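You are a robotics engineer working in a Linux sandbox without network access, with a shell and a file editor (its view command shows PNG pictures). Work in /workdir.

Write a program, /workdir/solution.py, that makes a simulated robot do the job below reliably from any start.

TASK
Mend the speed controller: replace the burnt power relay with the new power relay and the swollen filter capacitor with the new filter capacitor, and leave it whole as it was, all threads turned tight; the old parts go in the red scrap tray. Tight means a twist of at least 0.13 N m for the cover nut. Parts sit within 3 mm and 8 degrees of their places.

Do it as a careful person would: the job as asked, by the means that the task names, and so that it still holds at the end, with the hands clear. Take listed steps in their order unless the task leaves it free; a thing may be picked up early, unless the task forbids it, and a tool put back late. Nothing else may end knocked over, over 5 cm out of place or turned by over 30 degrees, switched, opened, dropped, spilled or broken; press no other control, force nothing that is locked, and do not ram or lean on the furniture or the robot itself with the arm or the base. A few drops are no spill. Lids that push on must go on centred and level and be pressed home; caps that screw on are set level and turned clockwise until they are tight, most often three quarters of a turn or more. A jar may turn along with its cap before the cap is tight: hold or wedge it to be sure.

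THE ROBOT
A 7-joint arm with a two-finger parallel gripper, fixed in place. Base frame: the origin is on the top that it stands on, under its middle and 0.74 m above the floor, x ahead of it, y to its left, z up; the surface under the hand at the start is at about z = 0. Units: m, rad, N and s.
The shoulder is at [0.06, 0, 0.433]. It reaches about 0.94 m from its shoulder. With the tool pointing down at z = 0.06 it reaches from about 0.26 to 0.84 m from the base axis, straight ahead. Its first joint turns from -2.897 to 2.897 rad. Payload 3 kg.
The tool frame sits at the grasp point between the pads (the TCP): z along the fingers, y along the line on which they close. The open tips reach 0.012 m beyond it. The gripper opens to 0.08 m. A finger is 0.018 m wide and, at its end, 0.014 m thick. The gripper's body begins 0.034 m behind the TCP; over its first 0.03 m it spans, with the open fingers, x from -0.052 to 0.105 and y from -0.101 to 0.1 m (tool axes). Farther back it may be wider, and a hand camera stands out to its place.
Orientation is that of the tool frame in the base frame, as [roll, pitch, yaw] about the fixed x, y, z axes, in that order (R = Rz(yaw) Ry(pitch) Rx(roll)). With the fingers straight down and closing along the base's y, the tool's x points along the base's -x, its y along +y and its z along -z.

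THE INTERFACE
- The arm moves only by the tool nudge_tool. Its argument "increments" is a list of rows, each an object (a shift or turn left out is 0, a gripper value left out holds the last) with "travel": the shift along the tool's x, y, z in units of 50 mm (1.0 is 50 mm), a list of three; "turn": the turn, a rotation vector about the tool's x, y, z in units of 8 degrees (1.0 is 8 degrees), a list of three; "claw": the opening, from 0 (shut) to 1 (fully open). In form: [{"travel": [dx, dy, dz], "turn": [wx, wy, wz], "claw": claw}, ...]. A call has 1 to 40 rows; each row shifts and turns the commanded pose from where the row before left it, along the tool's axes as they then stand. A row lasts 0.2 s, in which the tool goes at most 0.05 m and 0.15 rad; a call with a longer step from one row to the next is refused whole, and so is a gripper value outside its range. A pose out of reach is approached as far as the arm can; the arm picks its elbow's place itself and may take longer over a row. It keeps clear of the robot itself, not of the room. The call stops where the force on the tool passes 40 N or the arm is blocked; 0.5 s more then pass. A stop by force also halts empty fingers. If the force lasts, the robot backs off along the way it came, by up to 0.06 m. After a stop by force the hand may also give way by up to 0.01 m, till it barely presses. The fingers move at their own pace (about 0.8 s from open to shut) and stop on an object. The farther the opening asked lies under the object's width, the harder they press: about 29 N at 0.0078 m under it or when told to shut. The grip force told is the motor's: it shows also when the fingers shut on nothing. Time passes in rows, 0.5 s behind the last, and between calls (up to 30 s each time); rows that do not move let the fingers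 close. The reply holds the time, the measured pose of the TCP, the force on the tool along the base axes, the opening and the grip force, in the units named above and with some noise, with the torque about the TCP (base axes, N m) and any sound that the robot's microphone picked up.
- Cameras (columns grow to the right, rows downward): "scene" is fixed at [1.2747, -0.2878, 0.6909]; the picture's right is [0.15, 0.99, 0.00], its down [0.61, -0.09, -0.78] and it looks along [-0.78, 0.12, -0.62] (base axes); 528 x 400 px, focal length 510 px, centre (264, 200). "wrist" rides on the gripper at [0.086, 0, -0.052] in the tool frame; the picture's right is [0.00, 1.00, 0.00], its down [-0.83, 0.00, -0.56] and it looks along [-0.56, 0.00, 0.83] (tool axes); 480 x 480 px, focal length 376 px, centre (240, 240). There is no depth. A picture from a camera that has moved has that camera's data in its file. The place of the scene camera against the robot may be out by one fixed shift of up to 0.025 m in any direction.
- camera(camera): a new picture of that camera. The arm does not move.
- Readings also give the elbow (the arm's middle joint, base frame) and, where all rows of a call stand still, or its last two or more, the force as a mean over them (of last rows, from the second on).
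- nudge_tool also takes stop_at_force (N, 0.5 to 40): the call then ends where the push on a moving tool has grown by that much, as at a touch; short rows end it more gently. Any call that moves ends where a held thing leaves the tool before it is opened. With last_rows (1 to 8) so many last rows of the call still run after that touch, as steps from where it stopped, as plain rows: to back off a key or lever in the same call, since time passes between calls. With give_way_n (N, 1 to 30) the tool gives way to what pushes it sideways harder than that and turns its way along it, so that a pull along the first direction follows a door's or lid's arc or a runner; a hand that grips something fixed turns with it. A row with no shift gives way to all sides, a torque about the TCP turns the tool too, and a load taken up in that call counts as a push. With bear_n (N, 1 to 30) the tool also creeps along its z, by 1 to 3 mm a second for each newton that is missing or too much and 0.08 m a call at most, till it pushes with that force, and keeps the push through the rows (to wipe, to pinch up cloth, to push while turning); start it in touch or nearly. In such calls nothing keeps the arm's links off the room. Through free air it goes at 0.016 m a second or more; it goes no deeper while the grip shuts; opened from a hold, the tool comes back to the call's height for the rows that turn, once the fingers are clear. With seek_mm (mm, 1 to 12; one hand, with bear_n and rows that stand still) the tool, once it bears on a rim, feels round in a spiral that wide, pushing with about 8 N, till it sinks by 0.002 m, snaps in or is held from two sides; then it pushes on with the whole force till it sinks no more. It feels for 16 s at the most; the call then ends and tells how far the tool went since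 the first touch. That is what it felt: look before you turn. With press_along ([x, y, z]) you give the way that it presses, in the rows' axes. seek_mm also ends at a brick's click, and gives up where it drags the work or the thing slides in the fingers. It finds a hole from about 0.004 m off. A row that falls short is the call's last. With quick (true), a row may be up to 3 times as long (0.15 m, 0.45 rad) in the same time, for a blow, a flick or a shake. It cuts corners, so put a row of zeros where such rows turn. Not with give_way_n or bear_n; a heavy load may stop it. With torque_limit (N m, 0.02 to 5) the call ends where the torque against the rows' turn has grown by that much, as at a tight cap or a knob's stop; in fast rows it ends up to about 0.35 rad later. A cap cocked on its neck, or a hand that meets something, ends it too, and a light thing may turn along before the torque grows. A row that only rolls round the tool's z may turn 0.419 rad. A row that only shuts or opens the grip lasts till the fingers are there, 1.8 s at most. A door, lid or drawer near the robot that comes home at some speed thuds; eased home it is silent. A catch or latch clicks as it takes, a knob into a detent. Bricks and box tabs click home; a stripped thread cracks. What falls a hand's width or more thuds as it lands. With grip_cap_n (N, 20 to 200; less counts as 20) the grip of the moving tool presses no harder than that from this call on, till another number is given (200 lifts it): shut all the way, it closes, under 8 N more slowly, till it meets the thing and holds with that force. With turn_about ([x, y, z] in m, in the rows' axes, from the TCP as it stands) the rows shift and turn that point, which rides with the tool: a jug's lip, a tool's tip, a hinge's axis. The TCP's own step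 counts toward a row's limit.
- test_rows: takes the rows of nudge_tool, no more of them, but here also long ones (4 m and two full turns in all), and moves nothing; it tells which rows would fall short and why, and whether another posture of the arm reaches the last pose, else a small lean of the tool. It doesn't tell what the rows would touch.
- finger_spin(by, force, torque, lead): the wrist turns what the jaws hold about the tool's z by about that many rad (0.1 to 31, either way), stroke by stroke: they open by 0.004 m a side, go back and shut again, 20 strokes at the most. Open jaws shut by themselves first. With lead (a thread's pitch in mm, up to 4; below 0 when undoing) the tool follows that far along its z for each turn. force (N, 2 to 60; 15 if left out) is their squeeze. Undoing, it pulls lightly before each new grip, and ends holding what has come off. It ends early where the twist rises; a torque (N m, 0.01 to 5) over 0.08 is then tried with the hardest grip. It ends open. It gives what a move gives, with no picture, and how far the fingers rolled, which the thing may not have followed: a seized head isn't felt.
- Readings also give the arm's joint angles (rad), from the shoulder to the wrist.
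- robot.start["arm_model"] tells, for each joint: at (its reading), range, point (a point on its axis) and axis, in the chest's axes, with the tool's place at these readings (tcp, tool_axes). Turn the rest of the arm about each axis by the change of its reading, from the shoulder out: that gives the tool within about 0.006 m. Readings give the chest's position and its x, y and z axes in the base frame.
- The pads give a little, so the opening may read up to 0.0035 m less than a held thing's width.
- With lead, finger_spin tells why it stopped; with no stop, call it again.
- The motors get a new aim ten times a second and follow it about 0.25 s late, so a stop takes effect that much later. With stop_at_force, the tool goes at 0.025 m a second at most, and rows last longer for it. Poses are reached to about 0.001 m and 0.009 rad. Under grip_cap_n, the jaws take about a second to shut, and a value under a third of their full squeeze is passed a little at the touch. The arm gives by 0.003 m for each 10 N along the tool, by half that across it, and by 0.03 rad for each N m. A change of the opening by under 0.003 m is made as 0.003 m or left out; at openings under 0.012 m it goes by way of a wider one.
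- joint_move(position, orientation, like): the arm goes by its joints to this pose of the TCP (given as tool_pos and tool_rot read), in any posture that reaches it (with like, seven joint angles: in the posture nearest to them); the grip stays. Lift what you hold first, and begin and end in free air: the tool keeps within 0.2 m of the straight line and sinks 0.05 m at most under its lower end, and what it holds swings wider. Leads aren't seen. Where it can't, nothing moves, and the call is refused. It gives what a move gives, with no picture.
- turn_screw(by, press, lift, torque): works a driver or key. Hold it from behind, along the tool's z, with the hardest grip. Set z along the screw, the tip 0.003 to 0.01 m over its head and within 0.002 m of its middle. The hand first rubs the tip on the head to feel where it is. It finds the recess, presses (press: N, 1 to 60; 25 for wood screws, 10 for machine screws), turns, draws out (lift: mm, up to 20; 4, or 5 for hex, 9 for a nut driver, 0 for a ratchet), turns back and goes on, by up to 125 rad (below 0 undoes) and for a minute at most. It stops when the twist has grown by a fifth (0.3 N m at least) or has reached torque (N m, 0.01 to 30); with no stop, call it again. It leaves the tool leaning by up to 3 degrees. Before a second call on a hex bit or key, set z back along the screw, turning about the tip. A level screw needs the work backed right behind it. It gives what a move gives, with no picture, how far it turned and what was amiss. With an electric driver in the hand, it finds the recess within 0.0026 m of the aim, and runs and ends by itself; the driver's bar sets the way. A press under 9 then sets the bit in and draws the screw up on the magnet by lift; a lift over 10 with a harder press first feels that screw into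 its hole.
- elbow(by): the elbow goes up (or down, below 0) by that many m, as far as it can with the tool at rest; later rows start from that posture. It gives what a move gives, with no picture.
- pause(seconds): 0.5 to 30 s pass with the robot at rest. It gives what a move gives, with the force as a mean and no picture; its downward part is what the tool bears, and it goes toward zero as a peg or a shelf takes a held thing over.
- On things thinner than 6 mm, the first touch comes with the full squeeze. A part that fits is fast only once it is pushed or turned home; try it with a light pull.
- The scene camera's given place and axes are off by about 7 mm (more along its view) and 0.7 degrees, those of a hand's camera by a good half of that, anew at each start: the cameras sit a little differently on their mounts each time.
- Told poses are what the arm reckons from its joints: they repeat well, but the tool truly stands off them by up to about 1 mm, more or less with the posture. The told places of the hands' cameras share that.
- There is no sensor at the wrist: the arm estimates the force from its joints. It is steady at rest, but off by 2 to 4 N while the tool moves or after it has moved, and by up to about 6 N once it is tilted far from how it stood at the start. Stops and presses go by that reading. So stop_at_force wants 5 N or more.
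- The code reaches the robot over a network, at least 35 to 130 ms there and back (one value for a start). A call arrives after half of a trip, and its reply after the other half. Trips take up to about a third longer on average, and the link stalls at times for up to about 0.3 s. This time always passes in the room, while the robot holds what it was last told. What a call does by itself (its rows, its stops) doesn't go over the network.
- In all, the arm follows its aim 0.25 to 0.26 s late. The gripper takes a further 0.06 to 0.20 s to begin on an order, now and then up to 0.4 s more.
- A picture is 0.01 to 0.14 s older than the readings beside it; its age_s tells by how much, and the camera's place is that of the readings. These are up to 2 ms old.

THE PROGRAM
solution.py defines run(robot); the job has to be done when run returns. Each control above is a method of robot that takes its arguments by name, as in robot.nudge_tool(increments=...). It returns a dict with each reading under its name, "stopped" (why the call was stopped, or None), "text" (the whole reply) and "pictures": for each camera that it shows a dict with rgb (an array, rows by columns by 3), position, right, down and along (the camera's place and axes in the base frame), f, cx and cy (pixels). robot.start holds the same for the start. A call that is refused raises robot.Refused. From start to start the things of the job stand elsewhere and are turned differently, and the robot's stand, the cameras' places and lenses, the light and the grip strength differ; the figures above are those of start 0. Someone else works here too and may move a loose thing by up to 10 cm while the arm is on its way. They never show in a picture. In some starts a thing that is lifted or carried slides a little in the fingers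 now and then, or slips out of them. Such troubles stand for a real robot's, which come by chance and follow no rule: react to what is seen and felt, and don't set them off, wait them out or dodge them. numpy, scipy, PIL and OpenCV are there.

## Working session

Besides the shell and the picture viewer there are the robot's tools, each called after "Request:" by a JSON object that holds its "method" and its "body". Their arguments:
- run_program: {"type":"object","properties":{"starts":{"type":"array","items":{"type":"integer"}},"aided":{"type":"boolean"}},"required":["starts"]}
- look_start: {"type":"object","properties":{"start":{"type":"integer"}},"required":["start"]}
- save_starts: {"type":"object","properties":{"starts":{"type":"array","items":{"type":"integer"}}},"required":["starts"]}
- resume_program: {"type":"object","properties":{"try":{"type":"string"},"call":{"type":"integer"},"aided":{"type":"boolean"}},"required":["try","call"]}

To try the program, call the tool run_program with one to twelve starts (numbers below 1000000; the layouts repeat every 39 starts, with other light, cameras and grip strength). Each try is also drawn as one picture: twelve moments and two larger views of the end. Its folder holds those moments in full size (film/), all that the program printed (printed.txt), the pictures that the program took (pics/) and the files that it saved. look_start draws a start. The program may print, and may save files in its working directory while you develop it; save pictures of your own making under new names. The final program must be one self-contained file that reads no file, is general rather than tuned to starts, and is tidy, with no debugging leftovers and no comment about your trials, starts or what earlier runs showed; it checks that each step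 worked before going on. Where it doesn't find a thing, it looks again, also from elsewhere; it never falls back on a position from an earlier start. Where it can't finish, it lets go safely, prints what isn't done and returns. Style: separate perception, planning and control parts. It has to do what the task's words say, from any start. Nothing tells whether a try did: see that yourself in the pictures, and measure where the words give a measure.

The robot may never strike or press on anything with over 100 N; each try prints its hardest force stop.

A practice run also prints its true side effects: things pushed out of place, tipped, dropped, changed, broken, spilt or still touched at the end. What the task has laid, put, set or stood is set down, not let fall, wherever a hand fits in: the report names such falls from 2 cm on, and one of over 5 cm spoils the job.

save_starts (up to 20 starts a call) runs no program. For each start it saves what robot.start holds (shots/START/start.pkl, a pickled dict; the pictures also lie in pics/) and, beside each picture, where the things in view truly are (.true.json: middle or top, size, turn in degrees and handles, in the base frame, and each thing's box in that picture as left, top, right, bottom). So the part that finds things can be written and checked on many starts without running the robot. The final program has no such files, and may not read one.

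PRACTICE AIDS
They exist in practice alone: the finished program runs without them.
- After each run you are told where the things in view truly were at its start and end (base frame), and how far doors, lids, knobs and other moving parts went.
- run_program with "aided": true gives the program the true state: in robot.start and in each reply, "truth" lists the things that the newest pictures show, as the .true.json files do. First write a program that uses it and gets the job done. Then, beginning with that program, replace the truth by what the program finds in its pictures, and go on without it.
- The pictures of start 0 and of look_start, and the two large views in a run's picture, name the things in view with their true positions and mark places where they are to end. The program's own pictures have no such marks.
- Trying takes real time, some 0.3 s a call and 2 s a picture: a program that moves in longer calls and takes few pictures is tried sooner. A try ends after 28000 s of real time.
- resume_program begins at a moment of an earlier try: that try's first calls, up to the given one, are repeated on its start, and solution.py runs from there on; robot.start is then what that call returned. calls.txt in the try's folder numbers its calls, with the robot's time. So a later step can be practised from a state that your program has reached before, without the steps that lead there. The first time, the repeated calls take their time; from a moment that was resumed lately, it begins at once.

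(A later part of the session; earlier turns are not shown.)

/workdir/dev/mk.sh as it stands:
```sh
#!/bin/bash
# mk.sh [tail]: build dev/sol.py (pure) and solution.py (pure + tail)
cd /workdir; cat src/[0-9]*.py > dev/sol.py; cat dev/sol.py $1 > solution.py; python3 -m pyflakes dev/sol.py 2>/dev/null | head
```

```bash
cd /workdir && cat src/20_see.py | sed -n 1,373p
```

```text
# ------------------------------------------------------------------------------------------------
# Perception
# ------------------------------------------------------------------------------------------------

def ramp(value, start, end):
    return np.clip((value - start) / (end - start), 0, 1)


def sample(image, pixels):
    """The image between its pixels, at a table of places."""
    pixels = pixels.astype(np.float32)
    return cv2.remap(image, pixels[..., 0], pixels[..., 1], cv2.INTER_LINEAR, borderValue=0)


def warmth_of(rgb):
    """The hue of reddish pixels: 0 for red, 1 for yellow."""
    return (rgb[..., 1] - rgb[..., 2]) / np.maximum(rgb[..., 0] - rgb[..., 2], 1)


def colour_cast(pictures):
    """The tint of a camera and the light, judged by the things that are nearly grey."""
    pixels = np.vstack([picture["rgb"][::4, ::4].reshape(-1, 3) for picture in pictures]).astype(float)
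    pixels = pixels[(pixels.max(axis=1) < 250) & (pixels.mean(axis=1) > np.percentile(pixels.mean(axis=1), 60))]
    cast = np.ones(3)
    for limit in (0.2, 0.12, 0.08):
        grey = pixels[1 - (pixels / cast).min(axis=1) / (pixels / cast).max(axis=1) < limit]
        if len(grey) > 50:
            cast = np.median(grey / grey.mean(axis=1, keepdims=True), axis=0)
    return cast


class View:
    """One picture and the place of its camera."""

    def __init__(self, picture, cast, correction=np.eye(4)):
        self.told = frame(picture["position"], turn(turn_vector(
            np.c_[picture["right"], picture["down"], picture["along"]])))
        self.pose = self.told @ correction
        self.focal = picture["f"]
        self.centre = np.array([picture["cx"], picture["cy"]]) - 0.5
        self.rgb = (picture["rgb"] / cast).astype(np.float32)
        self.blind, self.on_cover = np.zeros((2, *self.rgb.shape[:2]), np.uint8)
        self.like_tray = 0.0
        self.tints = {}

    @property
    def eye(self):
        return self.pose[:3, 3]

    def project(self, points):
        local = (np.asarray(points) - self.eye) @ self.pose[:3, :3]
        return np.clip(self.centre + self.focal * local[..., :2] / np.maximum(local[..., 2:], 1e-4), -5e3, 5e3)

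    def scale(self, point):
        """Pixels to a metre at a point."""
        return self.focal / max(0.03, (point - self.eye) @ self.pose[:3, 2])

    def shade(self, mask, points):
        """Fill in what a convex body with these points covers."""
        points = points[(points - self.eye) @ self.pose[:3, 2] > 0.01]
        if len(points) > 2:
            cv2.fillConvexPoly(mask, cv2.convexHull(np.int32(self.project(points).round())), 1)

    def mark_tray(self, pose):
        """Note which pixels have the red of a tray at that pose.

        That of a nut is a little less warm, except where the colour of its brass spills over.
        """
        on_tray = np.zeros_like(self.blind)
        self.shade(on_tray, Block(pose, -TRAY.half - 0.003, TRAY.half + 0.003).edge_points())
        warmth = warmth_of(cv2.GaussianBlur(self.rgb, (0, 0), 1.3))
        shown = warmth[on_tray * (1 - self.blind) * self.tint("red") > 0.9]
        if len(shown) > 100:
            cooler = np.median(shown) - warmth
            by_brass = cv2.dilate(self.tint("brass"), np.ones((7, 7), np.uint8))
            self.like_tray = on_tray * (1 - by_brass) * (ramp(cooler, 0.05, 0.02) + ramp(cooler, 0.14, 0.2))
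            self.tints.pop("crimson", None)

    def tint(self, colour):
        """How much each pixel has of a colour, from 0 to 1."""
        if colour not in self.tints:
            self.tints[colour] = np.float32(self._tint(colour))
        return self.tints[colour]

    def _tint(self, colour):
        if colour.startswith("not "):
            return 1 - self.tint(colour[4:])
        if colour == "crimson":
            return self.tint("red") * (1 - self.like_tray)
        smooth = cv2.GaussianBlur(self.rgb, (0, 0), 0.7)
        red, green, blue = smooth.transpose(2, 0, 1)
        top = smooth.max(axis=2) + 6
        strength = (top - 6 - smooth.min(axis=2)) / top
        warmth = warmth_of(smooth)
        if colour == "red":
            return ramp((red - np.maximum(green, blue)) / top, 0.16, 0.32) * ramp(warmth, 0.3, 0.2)
        if colour == "orange":
            return ramp((red - blue) / top, 0.27, 0.42) * ramp(warmth, 0.15, 0.23) * ramp(warmth, 0.78, 0.68)
        if colour == "brass":
            return np.maximum(ramp((red - blue) / top, 0.2, 0.3) * ramp(warmth, 0.3, 0.45), ramp(green, 225, 245))
        if colour == "blue":
            off_hue = np.maximum(1.2 * (green - red), 0.15 * (red - green))
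            # Where it mirrors the green table, a capacitor's glossy side has much the colour of the cover.
            mirroring = ramp(cv2.blur(self.tint("green"), (61, 61)), 0.05, 0.15) * (1 - self.on_cover)
            return np.maximum(ramp((blue - green - off_hue) / top, 0.04, 0.14), mirroring * self.tint("slate"))
        if colour == "slate":
            return (ramp((blue - red) / top, 0.07, 0.15) * ramp((blue - green) / top, -0.02, 0.02)
                    * ramp(blue - red, 4, 9))
        if colour == "green":
            return ramp((green - np.maximum(red, blue)) / top, 0.04, 0.12)
        around = cv2.dilate(cv2.blur(top, (7, 7)), np.ones((41, 41), np.uint8))
        return ramp(top / around, 0.5, 0.36) * np.maximum(ramp(strength, 0.4, 0.28), ramp(warmth, 0.2, 0.12))

    def clear(self, blocks, colour=None, point=None):
        """Where the picture can tell about a thing of that colour at that point: 1, else 0.

        Left out are the fingers, things of the same colour and things that stand in front.
        """
        mask = self.blind.copy()
        for block in blocks:
            alike = block.colour is not None and block.colour in (colour, "any")
            in_front = point is not None and block.may_hide(self.eye, point)
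            if alike or (in_front and (block.colour or block.distance(point) > 0)):
                self.shade(mask, block.edge_points())
        mask[[0, -1]] = mask[:, [0, -1]] = 1
        return 1 - np.float32(cv2.dilate(mask, np.ones((5, 5), np.uint8)))


def trace(view, clear, solid, colour, pose, reach):
    """Find the border of a coloured patch in a picture, within reach (in pixels) of the model.

    Gives points of the model, the outward direction of the border there, where it was found,
    and the number of places that were tried.
    """
    ends = solid.border(carry(inverse(pose), view.eye), colour)
    along = np.diff(view.project(carry(pose, ends)), axis=1)[:, 0]
    lengths = np.linalg.norm(along, axis=1) + 1e-9
    total = lengths.sum()
    if total < 6:
        return np.zeros((0, 3)), np.zeros((0, 2)), np.zeros((0, 2)), 0
    places = np.arange(1, total, max(2.0, total / 160))
    edge = np.searchsorted(np.cumsum(lengths), places)
    share = ((np.cumsum(lengths)[edge] - places) / lengths[edge])[:, None]
    points = ends[edge, 0] * share + ends[edge, 1] * (1 - share)
    outward = along[edge, ::-1] * [-1, 1] / lengths[edge, None]
    expected = view.project(carry(pose, points))

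    offsets = np.arange(-np.ceil(reach) - 2, np.ceil(reach) + 2.1, 0.5)
    line = expected[:, None] + offsets[:, None] * outward[:, None]
    sums = np.cumsum(sample(view.tint(colour), line), axis=1)
    drop = (sums[:, 4:-4] - sums[:, :-8] - sums[:, 8:] + sums[:, 4:-4]) / 4
    best = np.argmax(drop - 0.35 * np.abs(offsets[4:-4] + 0.25) / reach, axis=1)
    found = expected + (offsets[4:-4][best, None] + 0.25) * outward
    tried = sample(clear, expected[None])[0] > 0.99
    good = tried & (drop[np.arange(len(best)), best] > 0.35) & (sample(clear, found[None])[0] > 0.99)

    across = sample(view.rgb, found[:, None] + np.arange(-2, 2.1, 0.5)[:, None] * outward[:, None])
    contrast = across[:, 0] - across[:, -1]
    inner = ((across - across[:, -1:]) * contrast[:, None]).sum(axis=2) / ((contrast ** 2).sum(axis=1)[:, None] + 1)
    found += np.clip(0.5 * np.clip(inner, 0, 1).sum(axis=1) - 2.25, -1, 1)[:, None] * outward
    return points[good], outward[good], found[good], tried.sum()


# How far a fit may shift (m) and turn (rad) a thing along and about x, y and z.
ON_THE_LEVEL = np.array([0.02, 0.02, 1e-5, 1e-4, 1e-4, 0.4])
NEARLY_LEVEL = np.array([0.02, 0.02, 0.01, 0.005, 0.005, 0.4])
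ANY_WAY = np.array([0.02, 0.02, 0.003, 0.1, 0.1, 0.4])
TUMBLED = np.array([0.03, 0.03, 0.03, 0.5, 0.5, 0.5])
UPRIGHT = np.array([0.005, 0.005, 0.003, 1e-4, 1e-4, 0.05])
IN_THE_JAWS = np.array([0.003, 0.0004, 0.002, 0.01, 0.03, 0.01])


class Study:
    """Measures one kind of thing near a point in some views."""

    def __init__(self, views, kind, point, blocks=()):
        self.kind = kind
        self.sights = [(view, view.clear(blocks, kind.colour, point)) for view in views]

    def traces(self, pose, reach):
        """For each view and mark, the view and what `trace` gives; the reach is in metres."""
        return [(view, *trace(view, clear, solid, colour, pose, np.clip(reach * view.scale(pose[:3, 3]), 2, 40)))
                for view, clear in self.sights for solid, colour in self.kind.marks]

    def fit(self, start, freedom, reaches=(0.006, 0.003, 0.0015, 0.0008)):
        """The pose near the start at which the model's borders lie on those in the pictures."""
        change = np.zeros(6)
        if self.kind.is_round:
            freedom = np.r_[freedom[:3], np.where(np.abs(start[:3, 2]) > 0.9, 1e-4, freedom[3:])]
        for reach in reaches:
            traces = [each for each in self.traces(nudged(start, change), reach) if len(each[1])]
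            for _ in range(3):
                pose = nudged(start, change)
                normal, right = np.diag(freedom ** -2.0), -change / freedom ** 2
                for view, points, outward, found, _ in traces:
                    placed = carry(pose, points)
                    local = (placed - view.eye) @ view.pose[:3, :3]
                    miss = ((found - view.project(placed)) * outward).sum(axis=1)
                    slope = np.c_[outward, -(outward * local[:, :2]).sum(axis=1) / local[:, 2]]
                    slope = view.focal * slope / local[:, 2:] @ view.pose[:3, :3].T
                    slope = np.c_[slope, np.cross(placed - pose[:3, 3], slope)]
                    usual = max(0.7, 0.4 * reach * view.scale(pose[:3, 3]))
                    weighted = slope.T * 0.25 / (1 + (miss / usual) ** 2)
                    normal, right = normal + weighted @ slope, right + weighted @ miss
                change = change + np.linalg.solve(normal, right)
        return nudged(start, change)

    def matched(self, pose):
        """The share of the model's visible borders that the pictures show where it has them."""
        traces = self.traces(pose, 0.001)
        close = sum((np.abs(((found - view.project(carry(pose, points))) * outward).sum(axis=1)) < 1.5).sum()
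                    for view, points, outward, found, _ in traces)
        return close / max(20, sum(each[-1] for each in traces))

    def likeness(self, pose):
        """How well the thing, drawn at that pose, matches the pictures: about 1 at best.

        Also gives the largest share of it that shows in one of those where its colour faces the camera.
        """
        common, either, accents, whole, showing = 0.0, 1e-9, 0.0, 1e-9, 0.0
        for view, clear in self.sights:
            margin = 0.004 * view.scale(pose[:3, 3])
            outline = view.project(carry(pose, np.vstack([solid.corners for solid, _ in self.kind.marks])))
            low = np.maximum(outline.min(axis=0) - margin, 0).astype(int)
            high = np.minimum(outline.max(axis=0) + margin, clear.shape[::-1]).astype(int)
            if (high - low < 4).any():
                continue
            window = slice(low[1], high[1]), slice(low[0], high[0])
            drawn = self._draw(view, pose, low, high)
            weight = clear[window] * (1 - drawn.get("vague", 0))
            weight *= cv2.distanceTransform(np.uint8(sum(drawn.values()) == 0), cv2.DIST_L2, 3) < margin
            body, tint = drawn.get(self.kind.colour, 0), view.tint(self.kind.colour)[window]
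            common += (np.minimum(body, tint) * weight).sum()
            either += (np.maximum(body, tint) * weight).sum()
            for accent in drawn.keys() & {"black", "brass"}:
                accents += (drawn[accent] * (2 * view.tint(accent)[window] - 1) * weight).sum()
            whole += (sum(drawn.values()) * weight).sum()
            area = cv2.contourArea(cv2.convexHull(np.float32(outline)))
            if np.sum(body) > 0.08 * area:
                showing = max(showing, (sum(drawn.values()) * clear[window]).sum() / (area + 1))
        return common / either * (1 + 0.7 * accents / whole), showing

    def _draw(self, view, pose, low, high):
        """For each colour, the pixels of a window where the thing shows in it; grazed faces are vague."""
        canvas, names = np.zeros((high - low)[::-1], np.uint8), [self.kind.colour]
        eye = carry(inverse(pose), view.eye)
        for solid, _ in sorted(self.kind.marks, key=lambda mark: mark[0].corners[:, 2].mean() * eye[2]):
            pixels = np.int32((view.project(carry(pose, solid.corners)) - low) * 16)
            facing, far_first = solid.facing(eye), np.argsort(-np.linalg.norm(solid.middles - eye, axis=1))
            for face in far_first[facing[far_first] > 0]:
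                name = solid.colours[face] if facing[face] > 0.35 else "vague"
                if name not in names:
                    names.append(name)
                cv2.fillConvexPoly(canvas, pixels[solid.faces[face]], names.index(name) + 1, shift=4)
        return {name: np.float32(canvas == index + 1) for index, name in enumerate(names)}


class Chart:
    """A level grid on which pictures are laid out as if seen from straight above."""

    def __init__(self, pose, x_range, y_range, step):
        self.pose, self.step = pose, step
        self.x, self.y = np.meshgrid(np.arange(*x_range, step), np.arange(*y_range, step))
        self.points = carry(pose, np.dstack([self.x, self.y, np.zeros_like(self.x)]))

    def lay_out(self, views, colour, height, blocks=()):
        """The colour's share at that height in each view, and where each view tells it."""
        pixels = [view.project(self.points + height * Z) for view in views]
        told = np.array([sample(view.clear(blocks, colour), each) for view, each in zip(views, pixels)])
        return np.array([sample(view.tint(colour), each) for view, each in zip(views, pixels)]) * told, told

    def read(self, layer, points):
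        """The values of a layer at a table of points in the base frame."""
        local = carry(inverse(self.pose), points)[..., :2]
        return sample(layer, (local - (self.x[0, 0], self.y[0, 0])) / self.step)

    def search(self, views, pattern, height, radius, yaws=(0.0,), blocks=(), count=3):
        """The level poses where a pattern matches best, with their scores, best first.

        The pattern gives, for arrays of x and y, a list of (colour, weight, region).
        """
        span = np.arange(-int(radius / self.step), int(radius / self.step) + 1) * self.step
        x, y = np.meshgrid(span, span)
        layers, scores = {}, []
        for yaw in yaws:
            score = 0
            for colour, weight, region in pattern(x * np.cos(yaw) + y * np.sin(yaw), y * np.cos(yaw) - x * np.sin(yaw)):
                if colour not in layers:
                    shares, told = self.lay_out(views, colour, height, blocks)
                    layers[colour] = shares.sum(axis=0) / np.maximum(told.sum(axis=0), 1)
                score = score + weight * cv2.filter2D(layers[colour], -1, np.float32(region / region.sum()))
            scores.append(score)
        best, which = np.max(scores, axis=0), np.argmax(scores, axis=0)
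        peaks = []
        for _ in range(count):
            cell = np.unravel_index(np.argmax(best), best.shape)
            peaks.append((best[cell], level(self.points[cell] + height * Z, yaw_of(self.pose) + yaws[which[cell]])))
            best[np.hypot(self.x - self.x[cell], self.y - self.y[cell]) < 0.8 * radius] = -9
        return peaks


def within(x, y, half_x, half_y):
    return (np.abs(x) < half_x) & (np.abs(y) < half_y)


def cover_pattern(x, y):
    top, fan = within(x, y, 0.078, 0.05), within(x, y, 0.016, 0.016)
    return [("slate", 1.0, top & ~within(x, y, 0.026, 0.026)), ("slate", -0.5, fan),
            ("slate", -0.7, within(x, y, 0.1, 0.072) & ~within(x, y, 0.085, 0.057))]


def closed_pattern(x, y):
    nuts = [np.hypot(x - at, y) < 0.01 for at in (STUD_X, -STUD_X)]
    top = within(x, y, 0.078, 0.05) & ~within(x, y, 0.026, 0.026) & (np.hypot(np.abs(x) - STUD_X, y) > 0.02)
    return [("slate", 0.5, top), ("red", -1.0, top), ("slate", -0.2, within(x, y, 0.016, 0.016)),
            ("red", 0.3, nuts[0]), ("red", 0.3, nuts[1])]


def tray_pattern(x, y):
    inside = within(x, y, 0.063, 0.048)
    return [("red", 1.0, inside), ("red", -1.0, within(x, y, 0.08, 0.065) & ~inside)]


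def spot_pattern(kind):
    def pattern(x, y):
        radius = np.hypot(x, y)
        colours = (kind.colour, "brass") if kind is NUT else (kind.colour,)
        return [(colour, 1.0, radius < 0.012) for colour in colours] + [
            (colour, -1.0, (radius > 0.021) & (radius < 0.028)) for colour in colours]
    return pattern


HALF_TURN = np.arange(0, 180, 6) * DEG


def find_controller(views):
    """Likely poses of the bench frame, best first; its x points towards the robot's side."""
    chart = Chart(np.eye(4), (-0.3, 1.1), (-1.0, 1.0), 0.005)
    benches = []
    for score, pose in chart.search(views, closed_pattern, 0.082, 0.1, HALF_TURN):
        if score > 0.75:
            away = pose[:2, 0] @ pose[:2, 3] > 0
            benches.append(level((*pose[:2, 3], 0), yaw_of(pose) + away * np.pi))
    return benches


def calibrate(views, bench):
    """The error of the hand camera's mount and the bench frame, from views of the closed cover."""
    def unpack(values):
        return nudged(np.eye(4), values[:6]), nudged(cover, np.r_[values[6:8], 0, 0, 0, values[8]])

    def misses(values):
        correction, pose = unpack(values)
        for view in views:
            view.pose = view.told @ correction
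        return np.concatenate([((found - view.project(carry(pose, points))) * outward).sum(axis=1)
                               for view, points, outward, found, _ in traces] + [2 * values / spread])

    cover = bench @ frame((0, 0, COVER_SEAT))
    spread = np.array([0.006, 0.006, 0.01] + [0.01] * 3 + [0.05, 0.05, 0.5])
    traces, values = [], np.zeros(9)
    for view in views:
        study = Study([view], CLOSED_COVER, cover[:3, 3])
        pose = study.fit(cover, NEARLY_LEVEL, (0.016, 0.012, 0.008, 0.005, 0.003, 0.0015))
        traces += study.traces(pose, 0.0015)
    for _ in range(3):
        values = least_squares(misses, values, loss="soft_l1", f_scale=0.5, x_scale=spread).x
        misses(values)
        traces = Study(views, CLOSED_COVER, cover[:3, 3]).traces(unpack(values)[1], 0.0012)
    correction, pose = unpack(values)
    return correction, level((*pose[:2, 3], 0), yaw_of(pose)), Study(views, CLOSED_COVER, cover[:3, 3]).matched(pose)
```

```bash
cd /workdir && cat src/22_find.py; sed -n 1,130p src/10_things.py
```

```text
def bench_chart(bench, step):
    return Chart(bench, (-0.46, 0.5), (-0.25, 0.3), step)


def map_table(views, bench):
    """A chart of the bench, where the green table lies bare on it, and the leaflet's pose or None."""
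    chart = bench_chart(bench, 0.003)
    shares, told = chart.lay_out(views, "green", 0.0)
    bare, seen = shares.max(axis=0), told.max(axis=0)
    along, across = np.meshgrid(np.linspace(-0.18, 0.18, 60), np.linspace(-0.012, 0.012, 8))
    strip = np.dstack([along, across, 0 * along])
    best, leaflet = 0.3, None
    for y, yaw in itertools.product(np.arange(0.12, 0.27, 0.003), np.arange(-20, 21) * DEG):
        foot = bench @ level((0, y, 0), yaw)
        points = carry(foot, strip)
        green, known = chart.read(bare, points), chart.read(seen, points).min(axis=0) > 0.9
        contrast = (green[:4].mean(axis=0) - green[4:].mean(axis=0)) @ known / max(known.sum(), 25)
        if contrast > best:
            best, leaflet = contrast, foot @ frame(rotation=turn(-LEAFLET_LEAN * X))
    return chart, bare, leaflet


def measure(thing, study, start, world):
    """Fit a loose thing, flat on its floor unless the pictures say otherwise."""
    free = study.fit(start, ANY_WAY, (0.007, 0.004, 0.002, 0.001))
    flat = thing.kind.resting(free, world.floor_of(free, thing))
    distance, angle = gap(free, flat)
    if distance > 0.003 or angle > 6 * DEG:
        return free
    flat = study.fit(flat, ON_THE_LEVEL, (0.002, 0.001))
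    return free if study.matched(free) > study.matched(flat) + 0.2 else flat


def study_of(thing, point, views, world):
    seeing = [view for view in views if (np.abs(view.project(point) - view.centre) < view.centre + 20).all()]
    return Study(seeing, thing.kind, point, world.obstacles(but=[thing]))


def landing(eye, point, thing, world):
    """Where on the line of sight through a point the middle of a small thing would lie on its floor."""
    for height in np.arange(0.1, 0, -0.002):
        spot = eye + (point - eye) * (height - eye[2]) / (point[2] - eye[2])
        if abs(height - world.floor_under(spot, thing) - thing.kind.half[2]) < 0.002:
            break
    return spot


def perches(sights, thing, world):
    """The places where two lines of sight meet above the floor, next to something that may bear the thing."""
    size, blocks = thing.kind.half.max() + 0.005, world.obstacles(but=[thing])
    for pair in itertools.combinations(sights, 2):
        eyes, points = np.array(pair).transpose(1, 0, 2)
        ways = unit(points - eyes)
        ends = eyes + ways * np.linalg.lstsq(ways.T * [1, -1], eyes[1] - eyes[0], rcond=None)[0][:, None]
        spot = ends.mean(axis=0)
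        meet = ways[0] @ ways[1] < 0.96 and np.linalg.norm(ends[0] - ends[1]) < 0.006
        aloft = world.floor_under(spot, thing) + size < spot[2] < 0.12
        if meet and aloft and any(block.distance(spot) < size for block in blocks):
            yield spot


def distinct(spots, count):
    """The first so many of the spots that lie apart from each other."""
    kept = []
    for spot in spots:
        if len(kept) < count and all(np.linalg.norm(spot - other) > 0.012 for other in kept):
            kept.append(spot)
    return kept


def guesses_for(thing, views, world, near):
    """For each place where a small thing may be, the poses in which it may lie there."""
    kind, blocks = thing.kind, world.obstacles(but=[thing])
    if near is None:
        chart, height = bench_chart(world.bench, 0.003), 0.025
    else:
        chart, height = Chart(level((*near[:2], 0)), (-0.05, 0.05), (-0.05, 0.05), 0.002), near[2]
    peaks = [(score, view.eye, pose[:3, 3]) for view in views
             for score, pose in chart.search([view], spot_pattern(kind), height, 0.03, blocks=blocks, count=4)]
    sights = [(eye, point) for score, eye, point in sorted(peaks, key=lambda peak: -peak[0]) if score > 0.1]
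    landings = distinct([landing(eye, point, thing, world) for eye, point in sights], 5)
    guesses = [[kind.resting(frame(spot, rest), floor) for rest in kind.rests()]
               for spot in landings for floor in world.floors_near(spot, thing)]
    return guesses + [[frame(spot, rest) for rest in kind.rests()]
                      for spot in distinct(perches(sights, thing, world), 2)]


def small_sightings(thing, views, world, near):
    """Fits of a small thing, each with its study."""
    for starts in guesses_for(thing, views, world, near):
        study = study_of(thing, starts[0][:3, 3], views, world)
        rough = [study.fit(start, ON_THE_LEVEL, (0.008, 0.004)) for start in starts]
        for start in sorted(rough, key=lambda pose: -study.likeness(pose)[0])[:6]:
            yield study, measure(thing, study, start, world)


def large_sightings(thing, views, world):
    """The best fits of the cover or the tray, each with its study. The cover may lean on something."""
    kind = thing.kind
    peaks = bench_chart(world.bench, 0.004).search(
        views, cover_pattern if kind is COVER else tray_pattern, JIG_TOP + 2 * kind.half[2], 0.12, HALF_TURN,
        world.obstacles(but=[thing]), count=2)
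    guesses = [kind.resting(pose, world.floor_under(pose[:3, 3], thing)) for score, pose in peaks if score > 0.3]
    for guess in guesses + ([] if thing.pose is None else [thing.pose]):
        study = study_of(thing, guess[:3, 3], views, world)
        poses = [measure(thing, study, guess, world)]
        if kind is COVER and guess is not thing.pose and study.matched(poses[0]) < 0.8:
            leans = np.vstack([(0, 0), circle(0.25, 4), circle(0.55, 8)])
            for lean, yaw in itertools.product(leans, (0, -0.3, 0.3)):
                start = nudged(guess, np.r_[0, 0, 0.025, lean, yaw])
                poses.append(measure(thing, study, study.fit(start, TUMBLED, (0.03, 0.03, 0.02, 0.015, 0.01)), world))
        best = max(poses, key=study.matched)
        if study.matched(best) > 0.5:
            yield study, best


def look_for(thing, views, world, near=None):
    """The pose of a loose thing in these views, or None; with `near`, a small one only round that point.

    Of poses that look alike, those count for less in which it does not touch its floor.
    """
    if not views:
        return None
    best, found = -np.inf, None
    large = thing.kind in (COVER, TRAY)
    for study, pose in large_sightings(thing, views, world) if large else small_sightings(thing, views, world, near):
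        likeness, showing = study.likeness(pose)
        floating = abs(pose[2, 3] - thing.kind.extent(pose) - world.floor_of(pose, thing))
        worth = likeness + 0.3 * study.matched(pose) - 0.15 * ramp(floating, 0.002, 0.005)
        if likeness > 0.5 and showing > 0.4 and worth > best:
            best, found = worth, pose
    return found


def has_gone(thing, views, world):
    """Whether the views show the thing's place, but not the thing in it."""
    study = study_of(thing, thing.place, views, world)
    pose = study.fit(thing.pose, ON_THE_LEVEL, (0.005, 0.003))
    likeness, showing = study.likeness(pose)
    missing = likeness < 0.38 and study.matched(pose) < 0.5
    return showing > 0.5 and (missing or gap(pose, thing.pose)[0] > 0.008)


def measure_in_jaws(view, kind, before, down):
    """How a held thing lies now, and how well that matches; all in the tool frame.

    It may have slid some way, down or out along the fingers.
    """
    study = Study([view], kind, before[:3, 3])
    centred = shifted(before, -before[1, 3] * Y)
    slides = [0 * Z] + [way * length for way in (Z, unit(down * [1, 0, 1])) for length in (0.004, 0.008, 0.012)]
    poses = [study.fit(shifted(centred, slide), IN_THE_JAWS, (0.003, 0.002, 0.001, 0.0006)) for slide in slides]
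    matches = [study.matched(pose) - 10 * gap(pose, centred)[0] for pose in poses]
    best = poses[np.argmax(matches)]
    return best, study.matched(best)


def top_face(view, thing, half_x, half_y):
    """The colours on the middle of the thing's top, in rows along its x, and where they lie."""
    x, y = np.meshgrid(np.linspace(-half_x, half_x, 50), np.linspace(-half_y, half_y, 32))
    points = carry(thing.pose, np.dstack([x, y, np.full_like(x, thing.kind.half[2])]))
    return sample(view.rgb, view.project(points)), x, y


def is_worn(part, views):
    """Whether an upright part has the scorched or the brown top of an old one."""
    signs = []
    for view in views:
        if part.kind is RELAY:
            brightness = top_face(view, part, 0.011, 0.007)[0].sum(axis=2)
            signs.append((brightness < 0.65 * np.percentile(brightness, 90)).mean())
        else:
            red, _, blue = top_face(view, part, 0.005, 0.005)[0].mean(axis=(0, 1))
            signs.append((red - blue) / (red + 1))
    return np.median(signs) > 0.25


def lettering_side(relay, views):
    """Above 0 if the long line of the relay's lettering lies on its +y half, else below."""
    balance = 0.0
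    for view in views:
        colours, x, y = top_face(view, relay, 0.011, 0.007)
        brightness = colours.sum(axis=2)
        ink = np.maximum(0, 0.9 - brightness / np.percentile(brightness, 70))
        balance += (ink * np.sign(y) * (np.abs(x) > 0.005)).mean()
    return balance


# ------------------------------------------------------------------------------------------------
# The things
# ------------------------------------------------------------------------------------------------

def circle(radius, corners=24):
    angles = np.arange(corners) * 2 * np.pi / corners
    return radius * np.c_[np.cos(angles), np.sin(angles)]


def oblong(half_x, half_y, bevel=0.0005):
    x, y = half_x - bevel, half_y - bevel
    return np.array([(half_x, -y), (half_x, y), (x, half_y), (-x, half_y),
                     (-half_x, y), (-half_x, -y), (-x, -half_y), (x, -half_y)])


class Solid:
    """A nearly convex body made of a stack of outlines.

    The colours are those of its bottom, of each band between two outlines and of its top.
    "vague" stands for faces whose colour depends too much on the light to be of use.
    """

    def __init__(self, layers, colours, middle=(0, 0)):
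        count = len(layers[0][1])
        self.corners = np.vstack([np.c_[outline + middle, np.full(count, z)] for z, outline in layers])
        ring = np.arange(count)
        self.faces, face_colours = [ring[::-1]], [colours[0]]
        for band in range(len(layers) - 1):
            for a, b in zip(ring, np.roll(ring, -1)):
                self.faces.append(np.array([a, b, b + count, a + count]) + band * count)
                face_colours.append(colours[band + 1])
        self.faces.append(ring + (len(layers) - 1) * count)
        self.colours = np.array(face_colours + [colours[-1]])
        self.middles = np.array([self.corners[face].mean(axis=0) for face in self.faces])
        self.normals = unit(np.array([np.cross(self.corners[face], self.corners[np.roll(face, -1)]).sum(axis=0)
                                      for face in self.faces]))
        owner = {(a, b): index for index, face in enumerate(self.faces)
                 for a, b in zip(face, np.roll(face, -1))}
        self.edges = np.array(list(owner))
        self.own_face = np.array(list(owner.values()))
        self.other_face = np.array([owner[b, a] for a, b in owner])

    def facing(self, eye):
        """How squarely each face is turned to an eye in the body's own axes; below 0 it is hidden."""
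        return (unit(eye - self.middles) * self.normals).sum(axis=1)

    def border(self, eye, colour):
        """The ends of the edges round what shows in that colour, anticlockwise as seen."""
        showing = self.facing(eye) > 0
        seen = showing & (self.colours == colour)
        beyond = ~seen & ~(showing & (self.colours == "vague"))
        return self.corners[self.edges[seen[self.own_face] & beyond[self.other_face]]]


def prism(outline, low, high, colour, middle=(0, 0), sides=None):
    """A mark: an upright prism and its colour."""
    return Solid([(low, outline), (high, outline)], [colour, sides or colour, colour], middle), colour


class Kind:
    """The size and the looks of a thing, about its own middle and with its own z up.

    Its marks are the coloured patches whose borders are measured, each a solid and a colour;
    the first is its body. A mark without a colour only hides what lies behind it.
    """

    def __init__(self, half, marks, is_round=False):
        self.half, self.marks, self.is_round = np.array(half), marks, is_round
        self.colour = marks[0][1]

    def extent(self, pose, way=Z):
        """How far the thing reaches from its middle along a direction."""
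        share = np.abs(way @ pose[:3, :3])
        if self.is_round:
            return self.half[0] * np.hypot(share[0], share[1]) + self.half[2] * share[2]
        return self.half @ share

    def up(self, pose):
        """The direction, in its own axes, that points up when it settles flat from that pose."""
        way = pose[2, :3]
        if self.is_round and abs(way[2]) < 0.7:
            return unit(way * [1, 1, 0])
        index = 2 if self.is_round else np.argmax(np.abs(way))
        return np.sign(way[index]) * np.eye(3)[index]

    def resting(self, pose, floor):
        """The nearest pose in which it lies flat on a floor of that height."""
        flat = frame(pose[:3, 3], least_turn(pose[:3, :3] @ self.up(pose), Z) @ pose[:3, :3])
        flat[2, 3] = floor + self.extent(flat)
        return flat

    def rests(self):
        """The ways in which it may lie on a level top, at every twelfth of a turn that matters."""
        on_end = [np.eye(3), turn(np.pi * X)]
        on_side = [turn(np.pi / 2 * X)] + ([] if self.is_round else [turn(np.pi / 2 * Y)])
        ways = itertools.chain(itertools.product(on_end, range(1 if self.is_round else 6)),
                               itertools.product(on_side, range(12)))
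        return [turn(30 * DEG * step * Z) @ way for way, step in ways]


def relay_kind():
    outer, inner = oblong(0.014, 0.01, 0.0011), oblong(0.0129, 0.0089, 1e-5)
    layers = [(-0.014, outer), (-0.007, outer), (-0.00699, inner), (-0.0058, outer), (0.0129, outer), (0.014, inner)]
    return Kind((0.014, 0.01, 0.014), [(Solid(layers, ["dull", "black", "black"] + ["orange"] * 4), "orange")])


def capacitor_kind(top_colour):
    layers = [(-0.015, circle(0.0103)), (-0.0143, circle(0.011)), (0.0143, circle(0.011)),
              (0.015, circle(0.0103)), (0.01502, circle(0.0092))]
    return Kind((0.011, 0.011, 0.015), [(Solid(layers, ["blue"] * 5 + [top_colour]), "blue")], is_round=True)


def nut_disc(x=0.0, z=0.0):
    layers = [(-0.0035, 0.0103), (-0.003, 0.0109), (0.0059, 0.0109), (0.0065, 0.0103), (0.00651, 0.0025)]
    return Solid([(z + height, circle(radius)) for height, radius in layers], ["crimson"] * 5 + ["bore"], (x, 0))


# Heights are above the table; places are in the bench frame.
JIG_LOW, JIG_HIGH = (-0.3, -0.13, 0.0), (0.3, 0.11, 0.008)
JIG_TOP = JIG_HIGH[2]
BOARD_TOP, SOCKET_TOP = 0.032, 0.038
COVER_SEAT, COVER_HALF_HEIGHT = 0.048, 0.028
FAN_HALF, FAN_HEIGHT = 0.02, 0.015
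STUD_X, STUD_TOP = 0.064, 0.083
NUT_SEAT, NUT_ON_TIP = 0.0825, 0.088
THREAD_PITCH = 0.0008
TRAY_WALL = 0.004
RELAY_PLACE, CAPACITOR_PLACE = (-0.024, -0.02), (0.026, -0.02)
LEAFLET_WIDTH, LEAFLET_LENGTH, LEAFLET_LEAN = 0.42, 0.297, 26.6 * DEG
```

```bash
cd /workdir && dev/mk.sh; OMP_NUM_THREADS=1 timeout 3000 python3 dev/drawsim.py tmp/draw.png $(seq 0 38) > tmp/draw.log 2>&1; cat tmp/draw.log
```

```text
Still running in the background as job /tmp/bash_jobs.1000/d4d0c8151e30 (pid 14944).
```

```bash
cd /workdir && cat tmp/draw.log
```

```text
0 nut2/12 nut2/12 cov2/13 rel2/11 x rel2/7 rel1/6 rel1/11 cap2/8 cap1/6 cap1/11 cov4/14 nut2/15 nut2/15 46s slow10
1 nut2/12 nut2/12 cov2/13 rel2/11 x x rel1/5 rel1/6 rel2/11 cap2/8 cap1/6 cap1/11 cov2/13 nut1/15 nut2/15 54s slow10
2 nut2/12 nut2/12 cov2/13 rel2/11 x rel3/13 rel3/8 rel1/11 cap2/8 cap3/8 cap1/11 cov2/13 nut2/15 nut2/15 36s slow4
3 nut2/12 nut2/12 cov2/12 rel2/11 rel1/6 rel1/11 cap2/8 cap2/8 cap1/11 cov3/15 nut2/15 nut2/15 41s slow10
4 nut2/12 nut2/12 cov2/13 rel2/11 x rel1/5 rel3/8 rel2/11 cap2/8 cap3/8 cap2/11 cov2/13 nut2/15 nut1/15 32s slow2
5 nut2/12 nut2/12 cov2/13 rel2/8 rel2/6 rel1/11 cap2/8 x cap1/5 cap3/8 cap1/11 cov2/13 nut2/15 nut1/15 35s slow5
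6 nut1/12 nut2/12 cov2/13 rel2/11 x rel3/8 rel3/10 rel2/11 cap2/8 x cap1/5 cap1/6 cap1/11 cov2/13 nut1/15 nut2/15 43s slow5
7 nut2/12 nut2/12 cov2/13 rel2/11 x rel1/5 rel3/8 rel1/11 cap2/8 cap3/8 cap2/11 cov2/13 nut1/15 nut2/15 35s slow4
8 nut2/12 nut2/12 cov2/13 rel2/11 rel4/13 rel2/11 cap2/8 cap1/6 cap1/11 cov2/13 nut2/15 nut2/15 32s slow3
9 nut2/12 nut2/12 cov2/13 rel2/11 rel1/6 rel2/11 cap2/8 x cap1/5 cap1/6 cap1/11 cov2/13 nut2/15 nut2/15 37s slow5
10 nut2/12 nut2/12 cov2/13 rel2/11 x rel2/7 rel3/8 rel1/11 cap2/8 x cap1/5 cap3/8 cap2/11 cov2/13 nut1/15 nut2/15 38s slow2
11 nut2/12 nut2/12 cov2/12 rel2/11 x x rel1/5 rel1/6 rel1/11 cap2/8 cap2/11 cov2/12 nut2/15 nut2/15 50s slow3
12 nut2/12 nut2/12 cov2/13 rel2/11 x x rel3/8 rel3/8 rel2/11 cap2/8 x cap1/5 cap1/6 cap1/11 cov2/13 nut2/15 nut2/15 56s slow6
13 nut2/12 nut2/12 cov2/13 rel2/11 x rel3/8 rel3/8 rel2/12 cap2/8 cap1/11 cov2/13 nut2/15 nut2/15 33s slow4
14 nut2/12 nut2/12 cov2/14 rel2/11 x rel3/13 rel3/8 rel1/11 cap2/8 cap3/8 cap1/11 cov3/15 nut2/15 nut1/15 42s slow6
15 nut1/12 nut2/12 cov2/12 rel2/11 x rel1/5 rel3/8 rel1/11 cap2/8 cap3/8 cap1/11 cov2/14 nut1/15 nut1/15 33s slow3
16 nut1/12 nut2/12 cov3/15 rel2/11 rel4/13 rel2/11 cap2/8 cap3/8 cap1/11 cov3/15 nut1/15 nut2/15 36s slow6
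17 nut2/12 nut2/12 cov2/12 rel2/11 rel1/6 rel1/11 cap2/9 cap2/8 cap1/11 cov2/12 nut1/15 nut2/15 33s slow3
18 nut2/12 nut2/12 cov2/13 rel2/11 x rel3/10 rel3/8 rel1/11 cap2/8 cap4/13 cap1/11 cov2/13 nut2/15 nut2/15 63s slow24
19 nut2/12 nut2/12 cov2/13 rel2/11 x rel3/8 rel3/8 rel2/11 cap2/8 cap2/6 cap1/11 cov2/13 nut2/15 nut2/15 35s slow3
20 nut1/12 nut2/12 cov2/12 rel2/11 x x rel3/8 rel3/8 rel2/11 cap2/8 cap4/13 cap1/11 cov2/12 nut1/15 nut2/15 57s slow6
21 nut2/12 nut2/12 cov2/13 rel2/8 x x rel2/7 rel3/8 rel2/11 cap2/8 cap2/6 cap1/11 cov2/13 nut2/15 nut2/15 50s slow3
22 nut2/12 nut2/12 cov2/13 rel2/11 x rel1/5 rel3/8 rel2/11 cap2/8 cap3/13 cap2/11 cov2/13 nut2/15 nut2/15 37s slow4
23 nut2/12 nut2/12 cov2/13 rel2/11 x rel2/7 rel4/13 rel1/11 cap2/11 cap3/8 cap1/11 cov2/13 nut2/15 nut2/15 35s slow3
24 nut2/12 nut2/12 cov2/13 rel2/11 x x rel1/5 rel3/8 rel1/11 cap2/8 cap2/11 cov2/13 nut2/15 nut2/15 41s slow5
25 nut2/12 nut2/12 cov2/13 rel2/11 x x rel2/7 rel3/8 rel1/11 cap2/8 cap2/11 cov2/13 nut1/15 nut2/15 45s slow5
26 nut2/12 nut2/12 cov2/13 rel2/11 x rel2/7 rel1/6 rel1/11 cap2/8 cap4/16 cap1/11 cov4/14 nut1/15 nut2/15 41s slow6
27 nut2/12 nut2/12 cov2/14 rel2/11 x rel1/5 rel3/8 rel1/11 cap2/8 x cap1/5 cap1/6 cap1/11 cov2/14 nut1/15 nut1/15 40s slow4
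28 nut2/12 nut2/12 cov2/13 rel2/11 x rel1/5 rel3/13 rel1/11 cap2/8 cap3/8 cap2/11 cov2/13 nut2/15 nut2/15 35s slow4
29 nut2/12 nut2/12 cov2/13 rel2/11 x rel3/13 rel3/8 rel1/11 cap2/8 x cap1/5 cap1/6 cap1/11 cov2/13 nut2/15 nut2/15 45s slow6
30 nut2/12 nut2/12 cov2/13 rel2/11 x rel3/8 rel1/6 rel1/11 cap2/8 cap4/13 cap1/11 cov2/13 nut2/15 nut2/15 45s slow8
31 nut2/12 nut2/12 cov2/13 rel2/11 x rel1/5 rel1/6 rel1/11 cap2/8 x cap1/5 cap1/6 cap1/11 cov2/13 nut1/15 nut2/15 34s slow2
32 nut1/12 nut2/12 cov3/15 rel2/11 rel1/6 rel2/11 cap2/8 cap4/13 cap1/11 cov3/15 nut1/15 nut2/15 38s slow6
33 nut2/12 nut2/12 cov2/13 rel2/11 x rel2/7 rel3/8 rel1/11 cap2/9 x cap1/5 cap1/6 cap1/11 cov2/13 nut1/15 nut1/15 42s slow3
34 nut2/12 nut2/12 cov2/13 rel2/11 x rel2/7 rel3/8 rel1/11 cap2/9 cap4/13 cap1/11 cov2/13 nut2/15 nut1/15 35s slow3
35 nut2/12 nut2/12 cov2/13 rel2/11 x x rel2/7 rel3/10 rel2/11 cap2/8 x cap1/5 cap3/8 cap1/11 cov2/13 nut1/15 nut2/15 46s slow4
36 nut2/12 nut2/12 cov2/13 rel2/11 x rel1/5 rel2/6 rel2/11 cap2/8 cap1/6 cap1/11 cov2/13 nut1/15 nut2/15 34s slow3
37 nut2/12 nut2/12 cov2/12 rel2/11 rel2/10 rel1/11 cap2/8 x cap1/5 cap1/6 cap2/11 cov2/12 nut1/15 nut1/15 41s slow7
38 nut2/12 nut2/12 cov2/12 rel2/11 rel2/8 rel1/11 cap2/8 cap4/13 cap2/11 cov2/12 nut2/15 nut1/15 36s slow7
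```

View /workdir/tmp/draw.png

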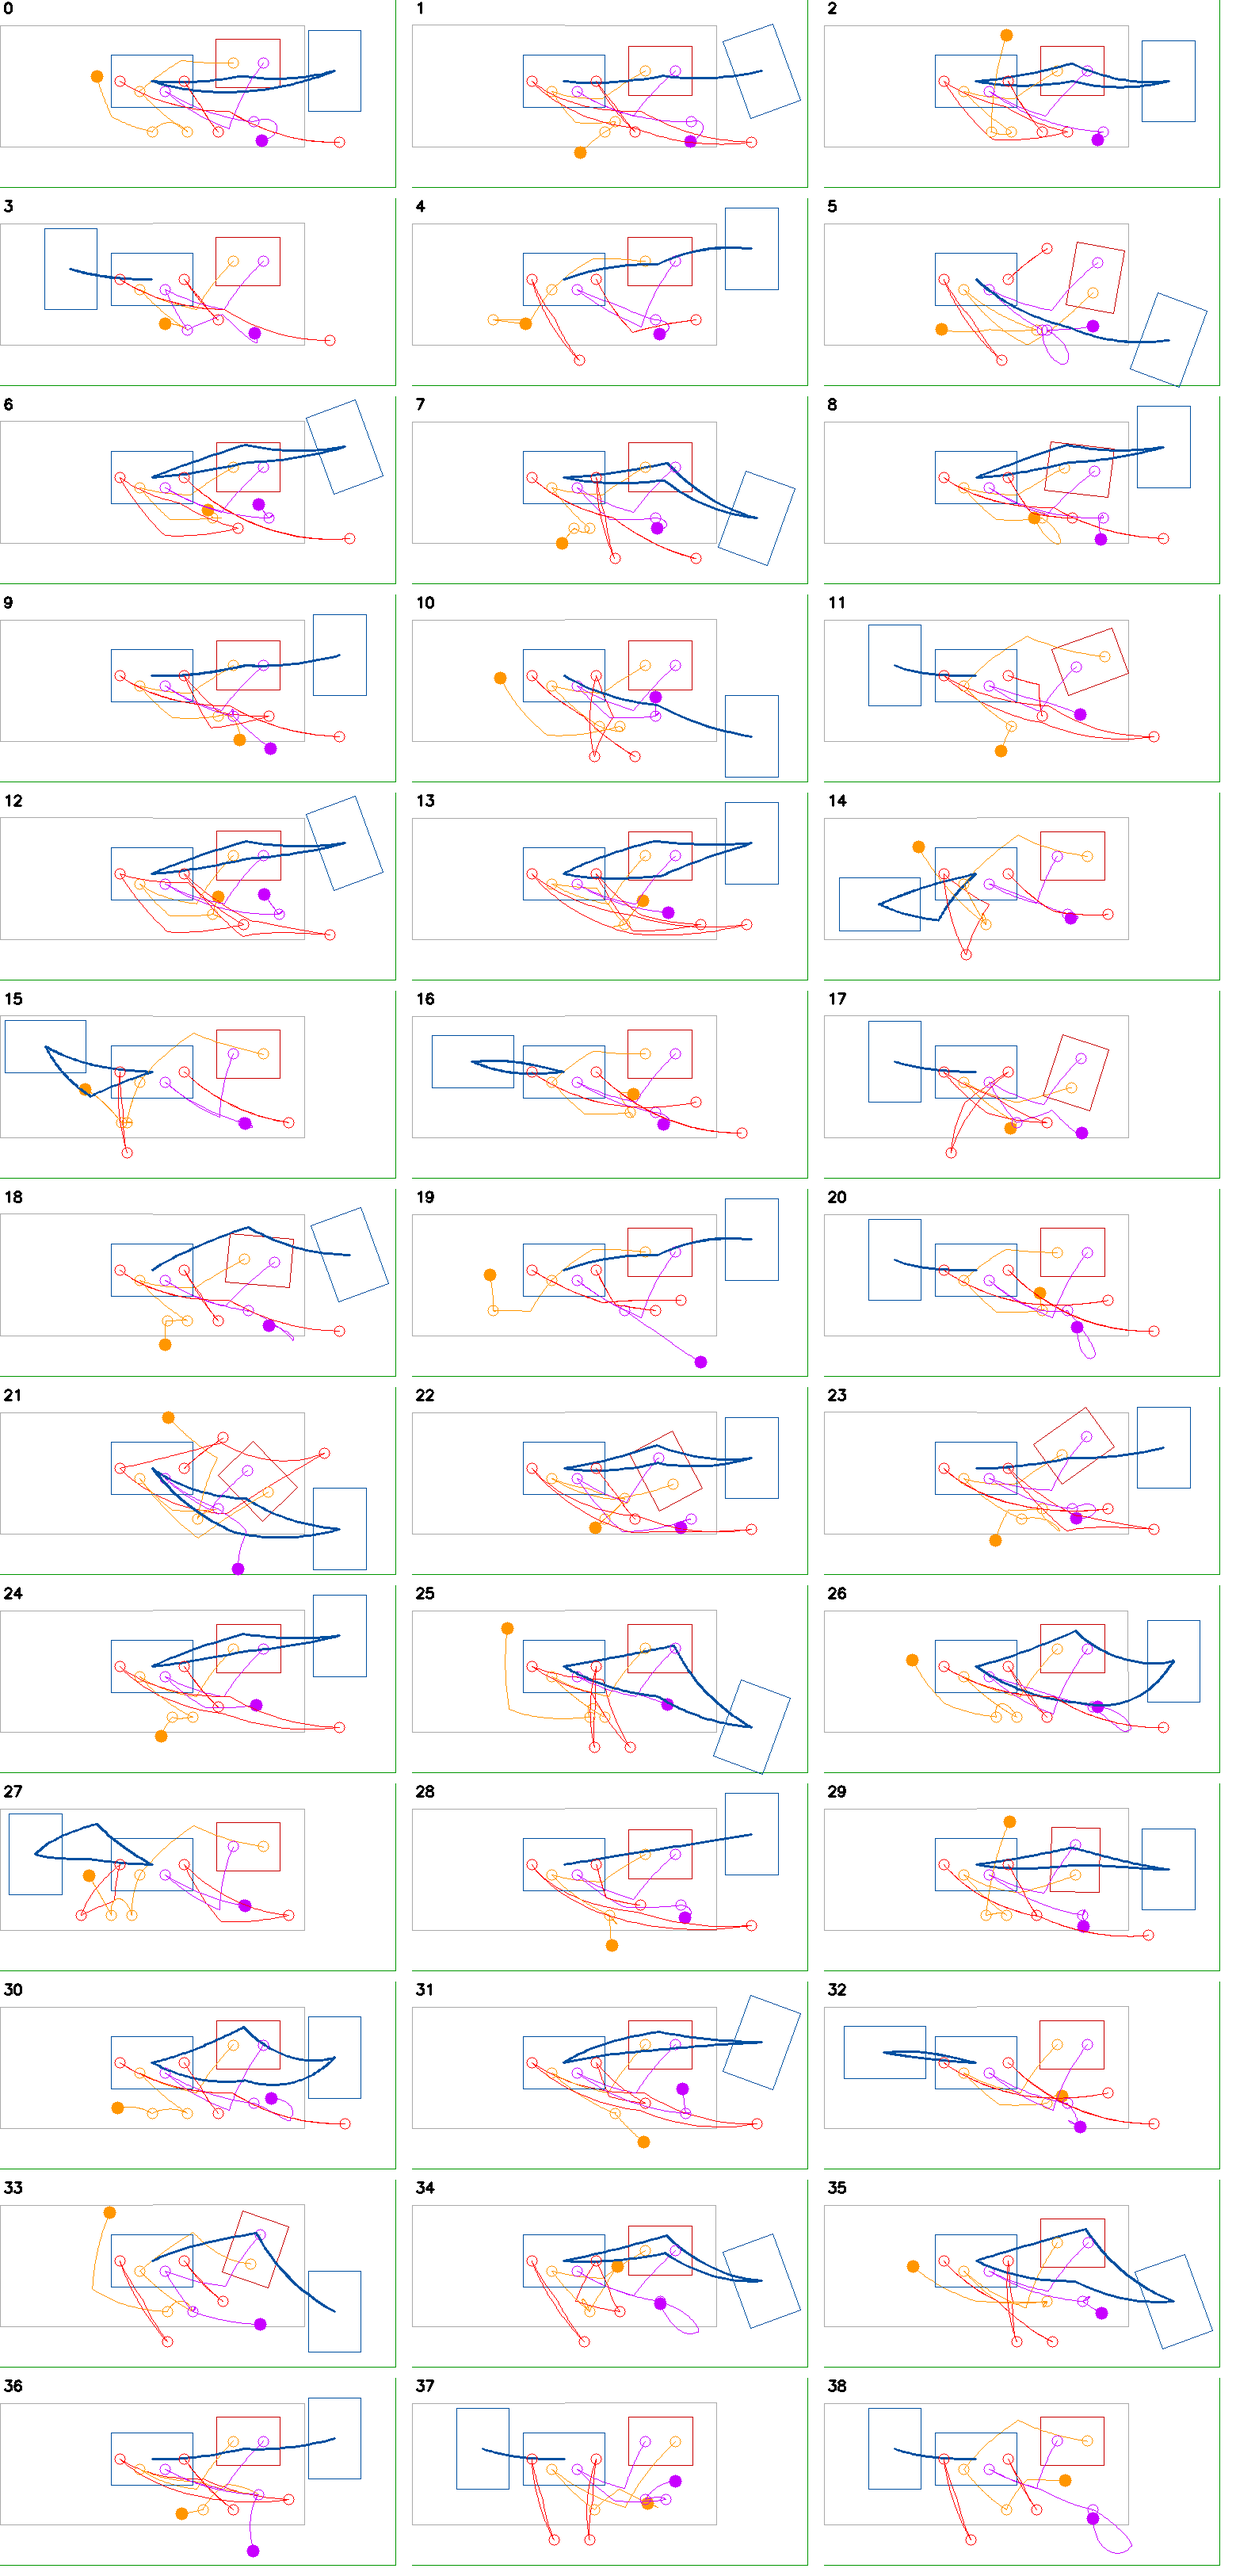

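```bash
cd /workdir && diff dev/trace.py tmp/drop.py; dev/mk.sh tmp/drop.py; awk 'length>120' src/*; cat dev/sb.sh
```

```text
80c80
< DROP=0.0
---
> DROP=0.22
86c86
<     if load and g.random()<DROP and _S.get('drops',0)<6:
---
>     if load and g.random()<DROP and _S.get("drops",0)<4:
#!/bin/bash
# sb.sh run: setbacks of all starts of a run
for d in $(ls -d /workdir/runs/$(printf %03d $1)_start* | sort -V); do echo "== ${d##*_}"; grep -E 'PRINT|Traceback|INJECT' $d/log.txt | sed 's/  */ /g; s/PRINT //' | awk '{k=$0; sub(/^ ?[0-9]+ [0-9.]+ /,"",k); if(k==p){n++}else{if(p!="")print c" "substr(p,1,110)(n>1?" x"n:""); p=k;n=1;c=$1}} END{print c" "substr(p,1,60)(n>1?" x"n:"")}' | grep -v 'is mended' | sed 's/ slipped out of the fingers/ SLIP/; s/ is not where it was/ GONE/'; done
```

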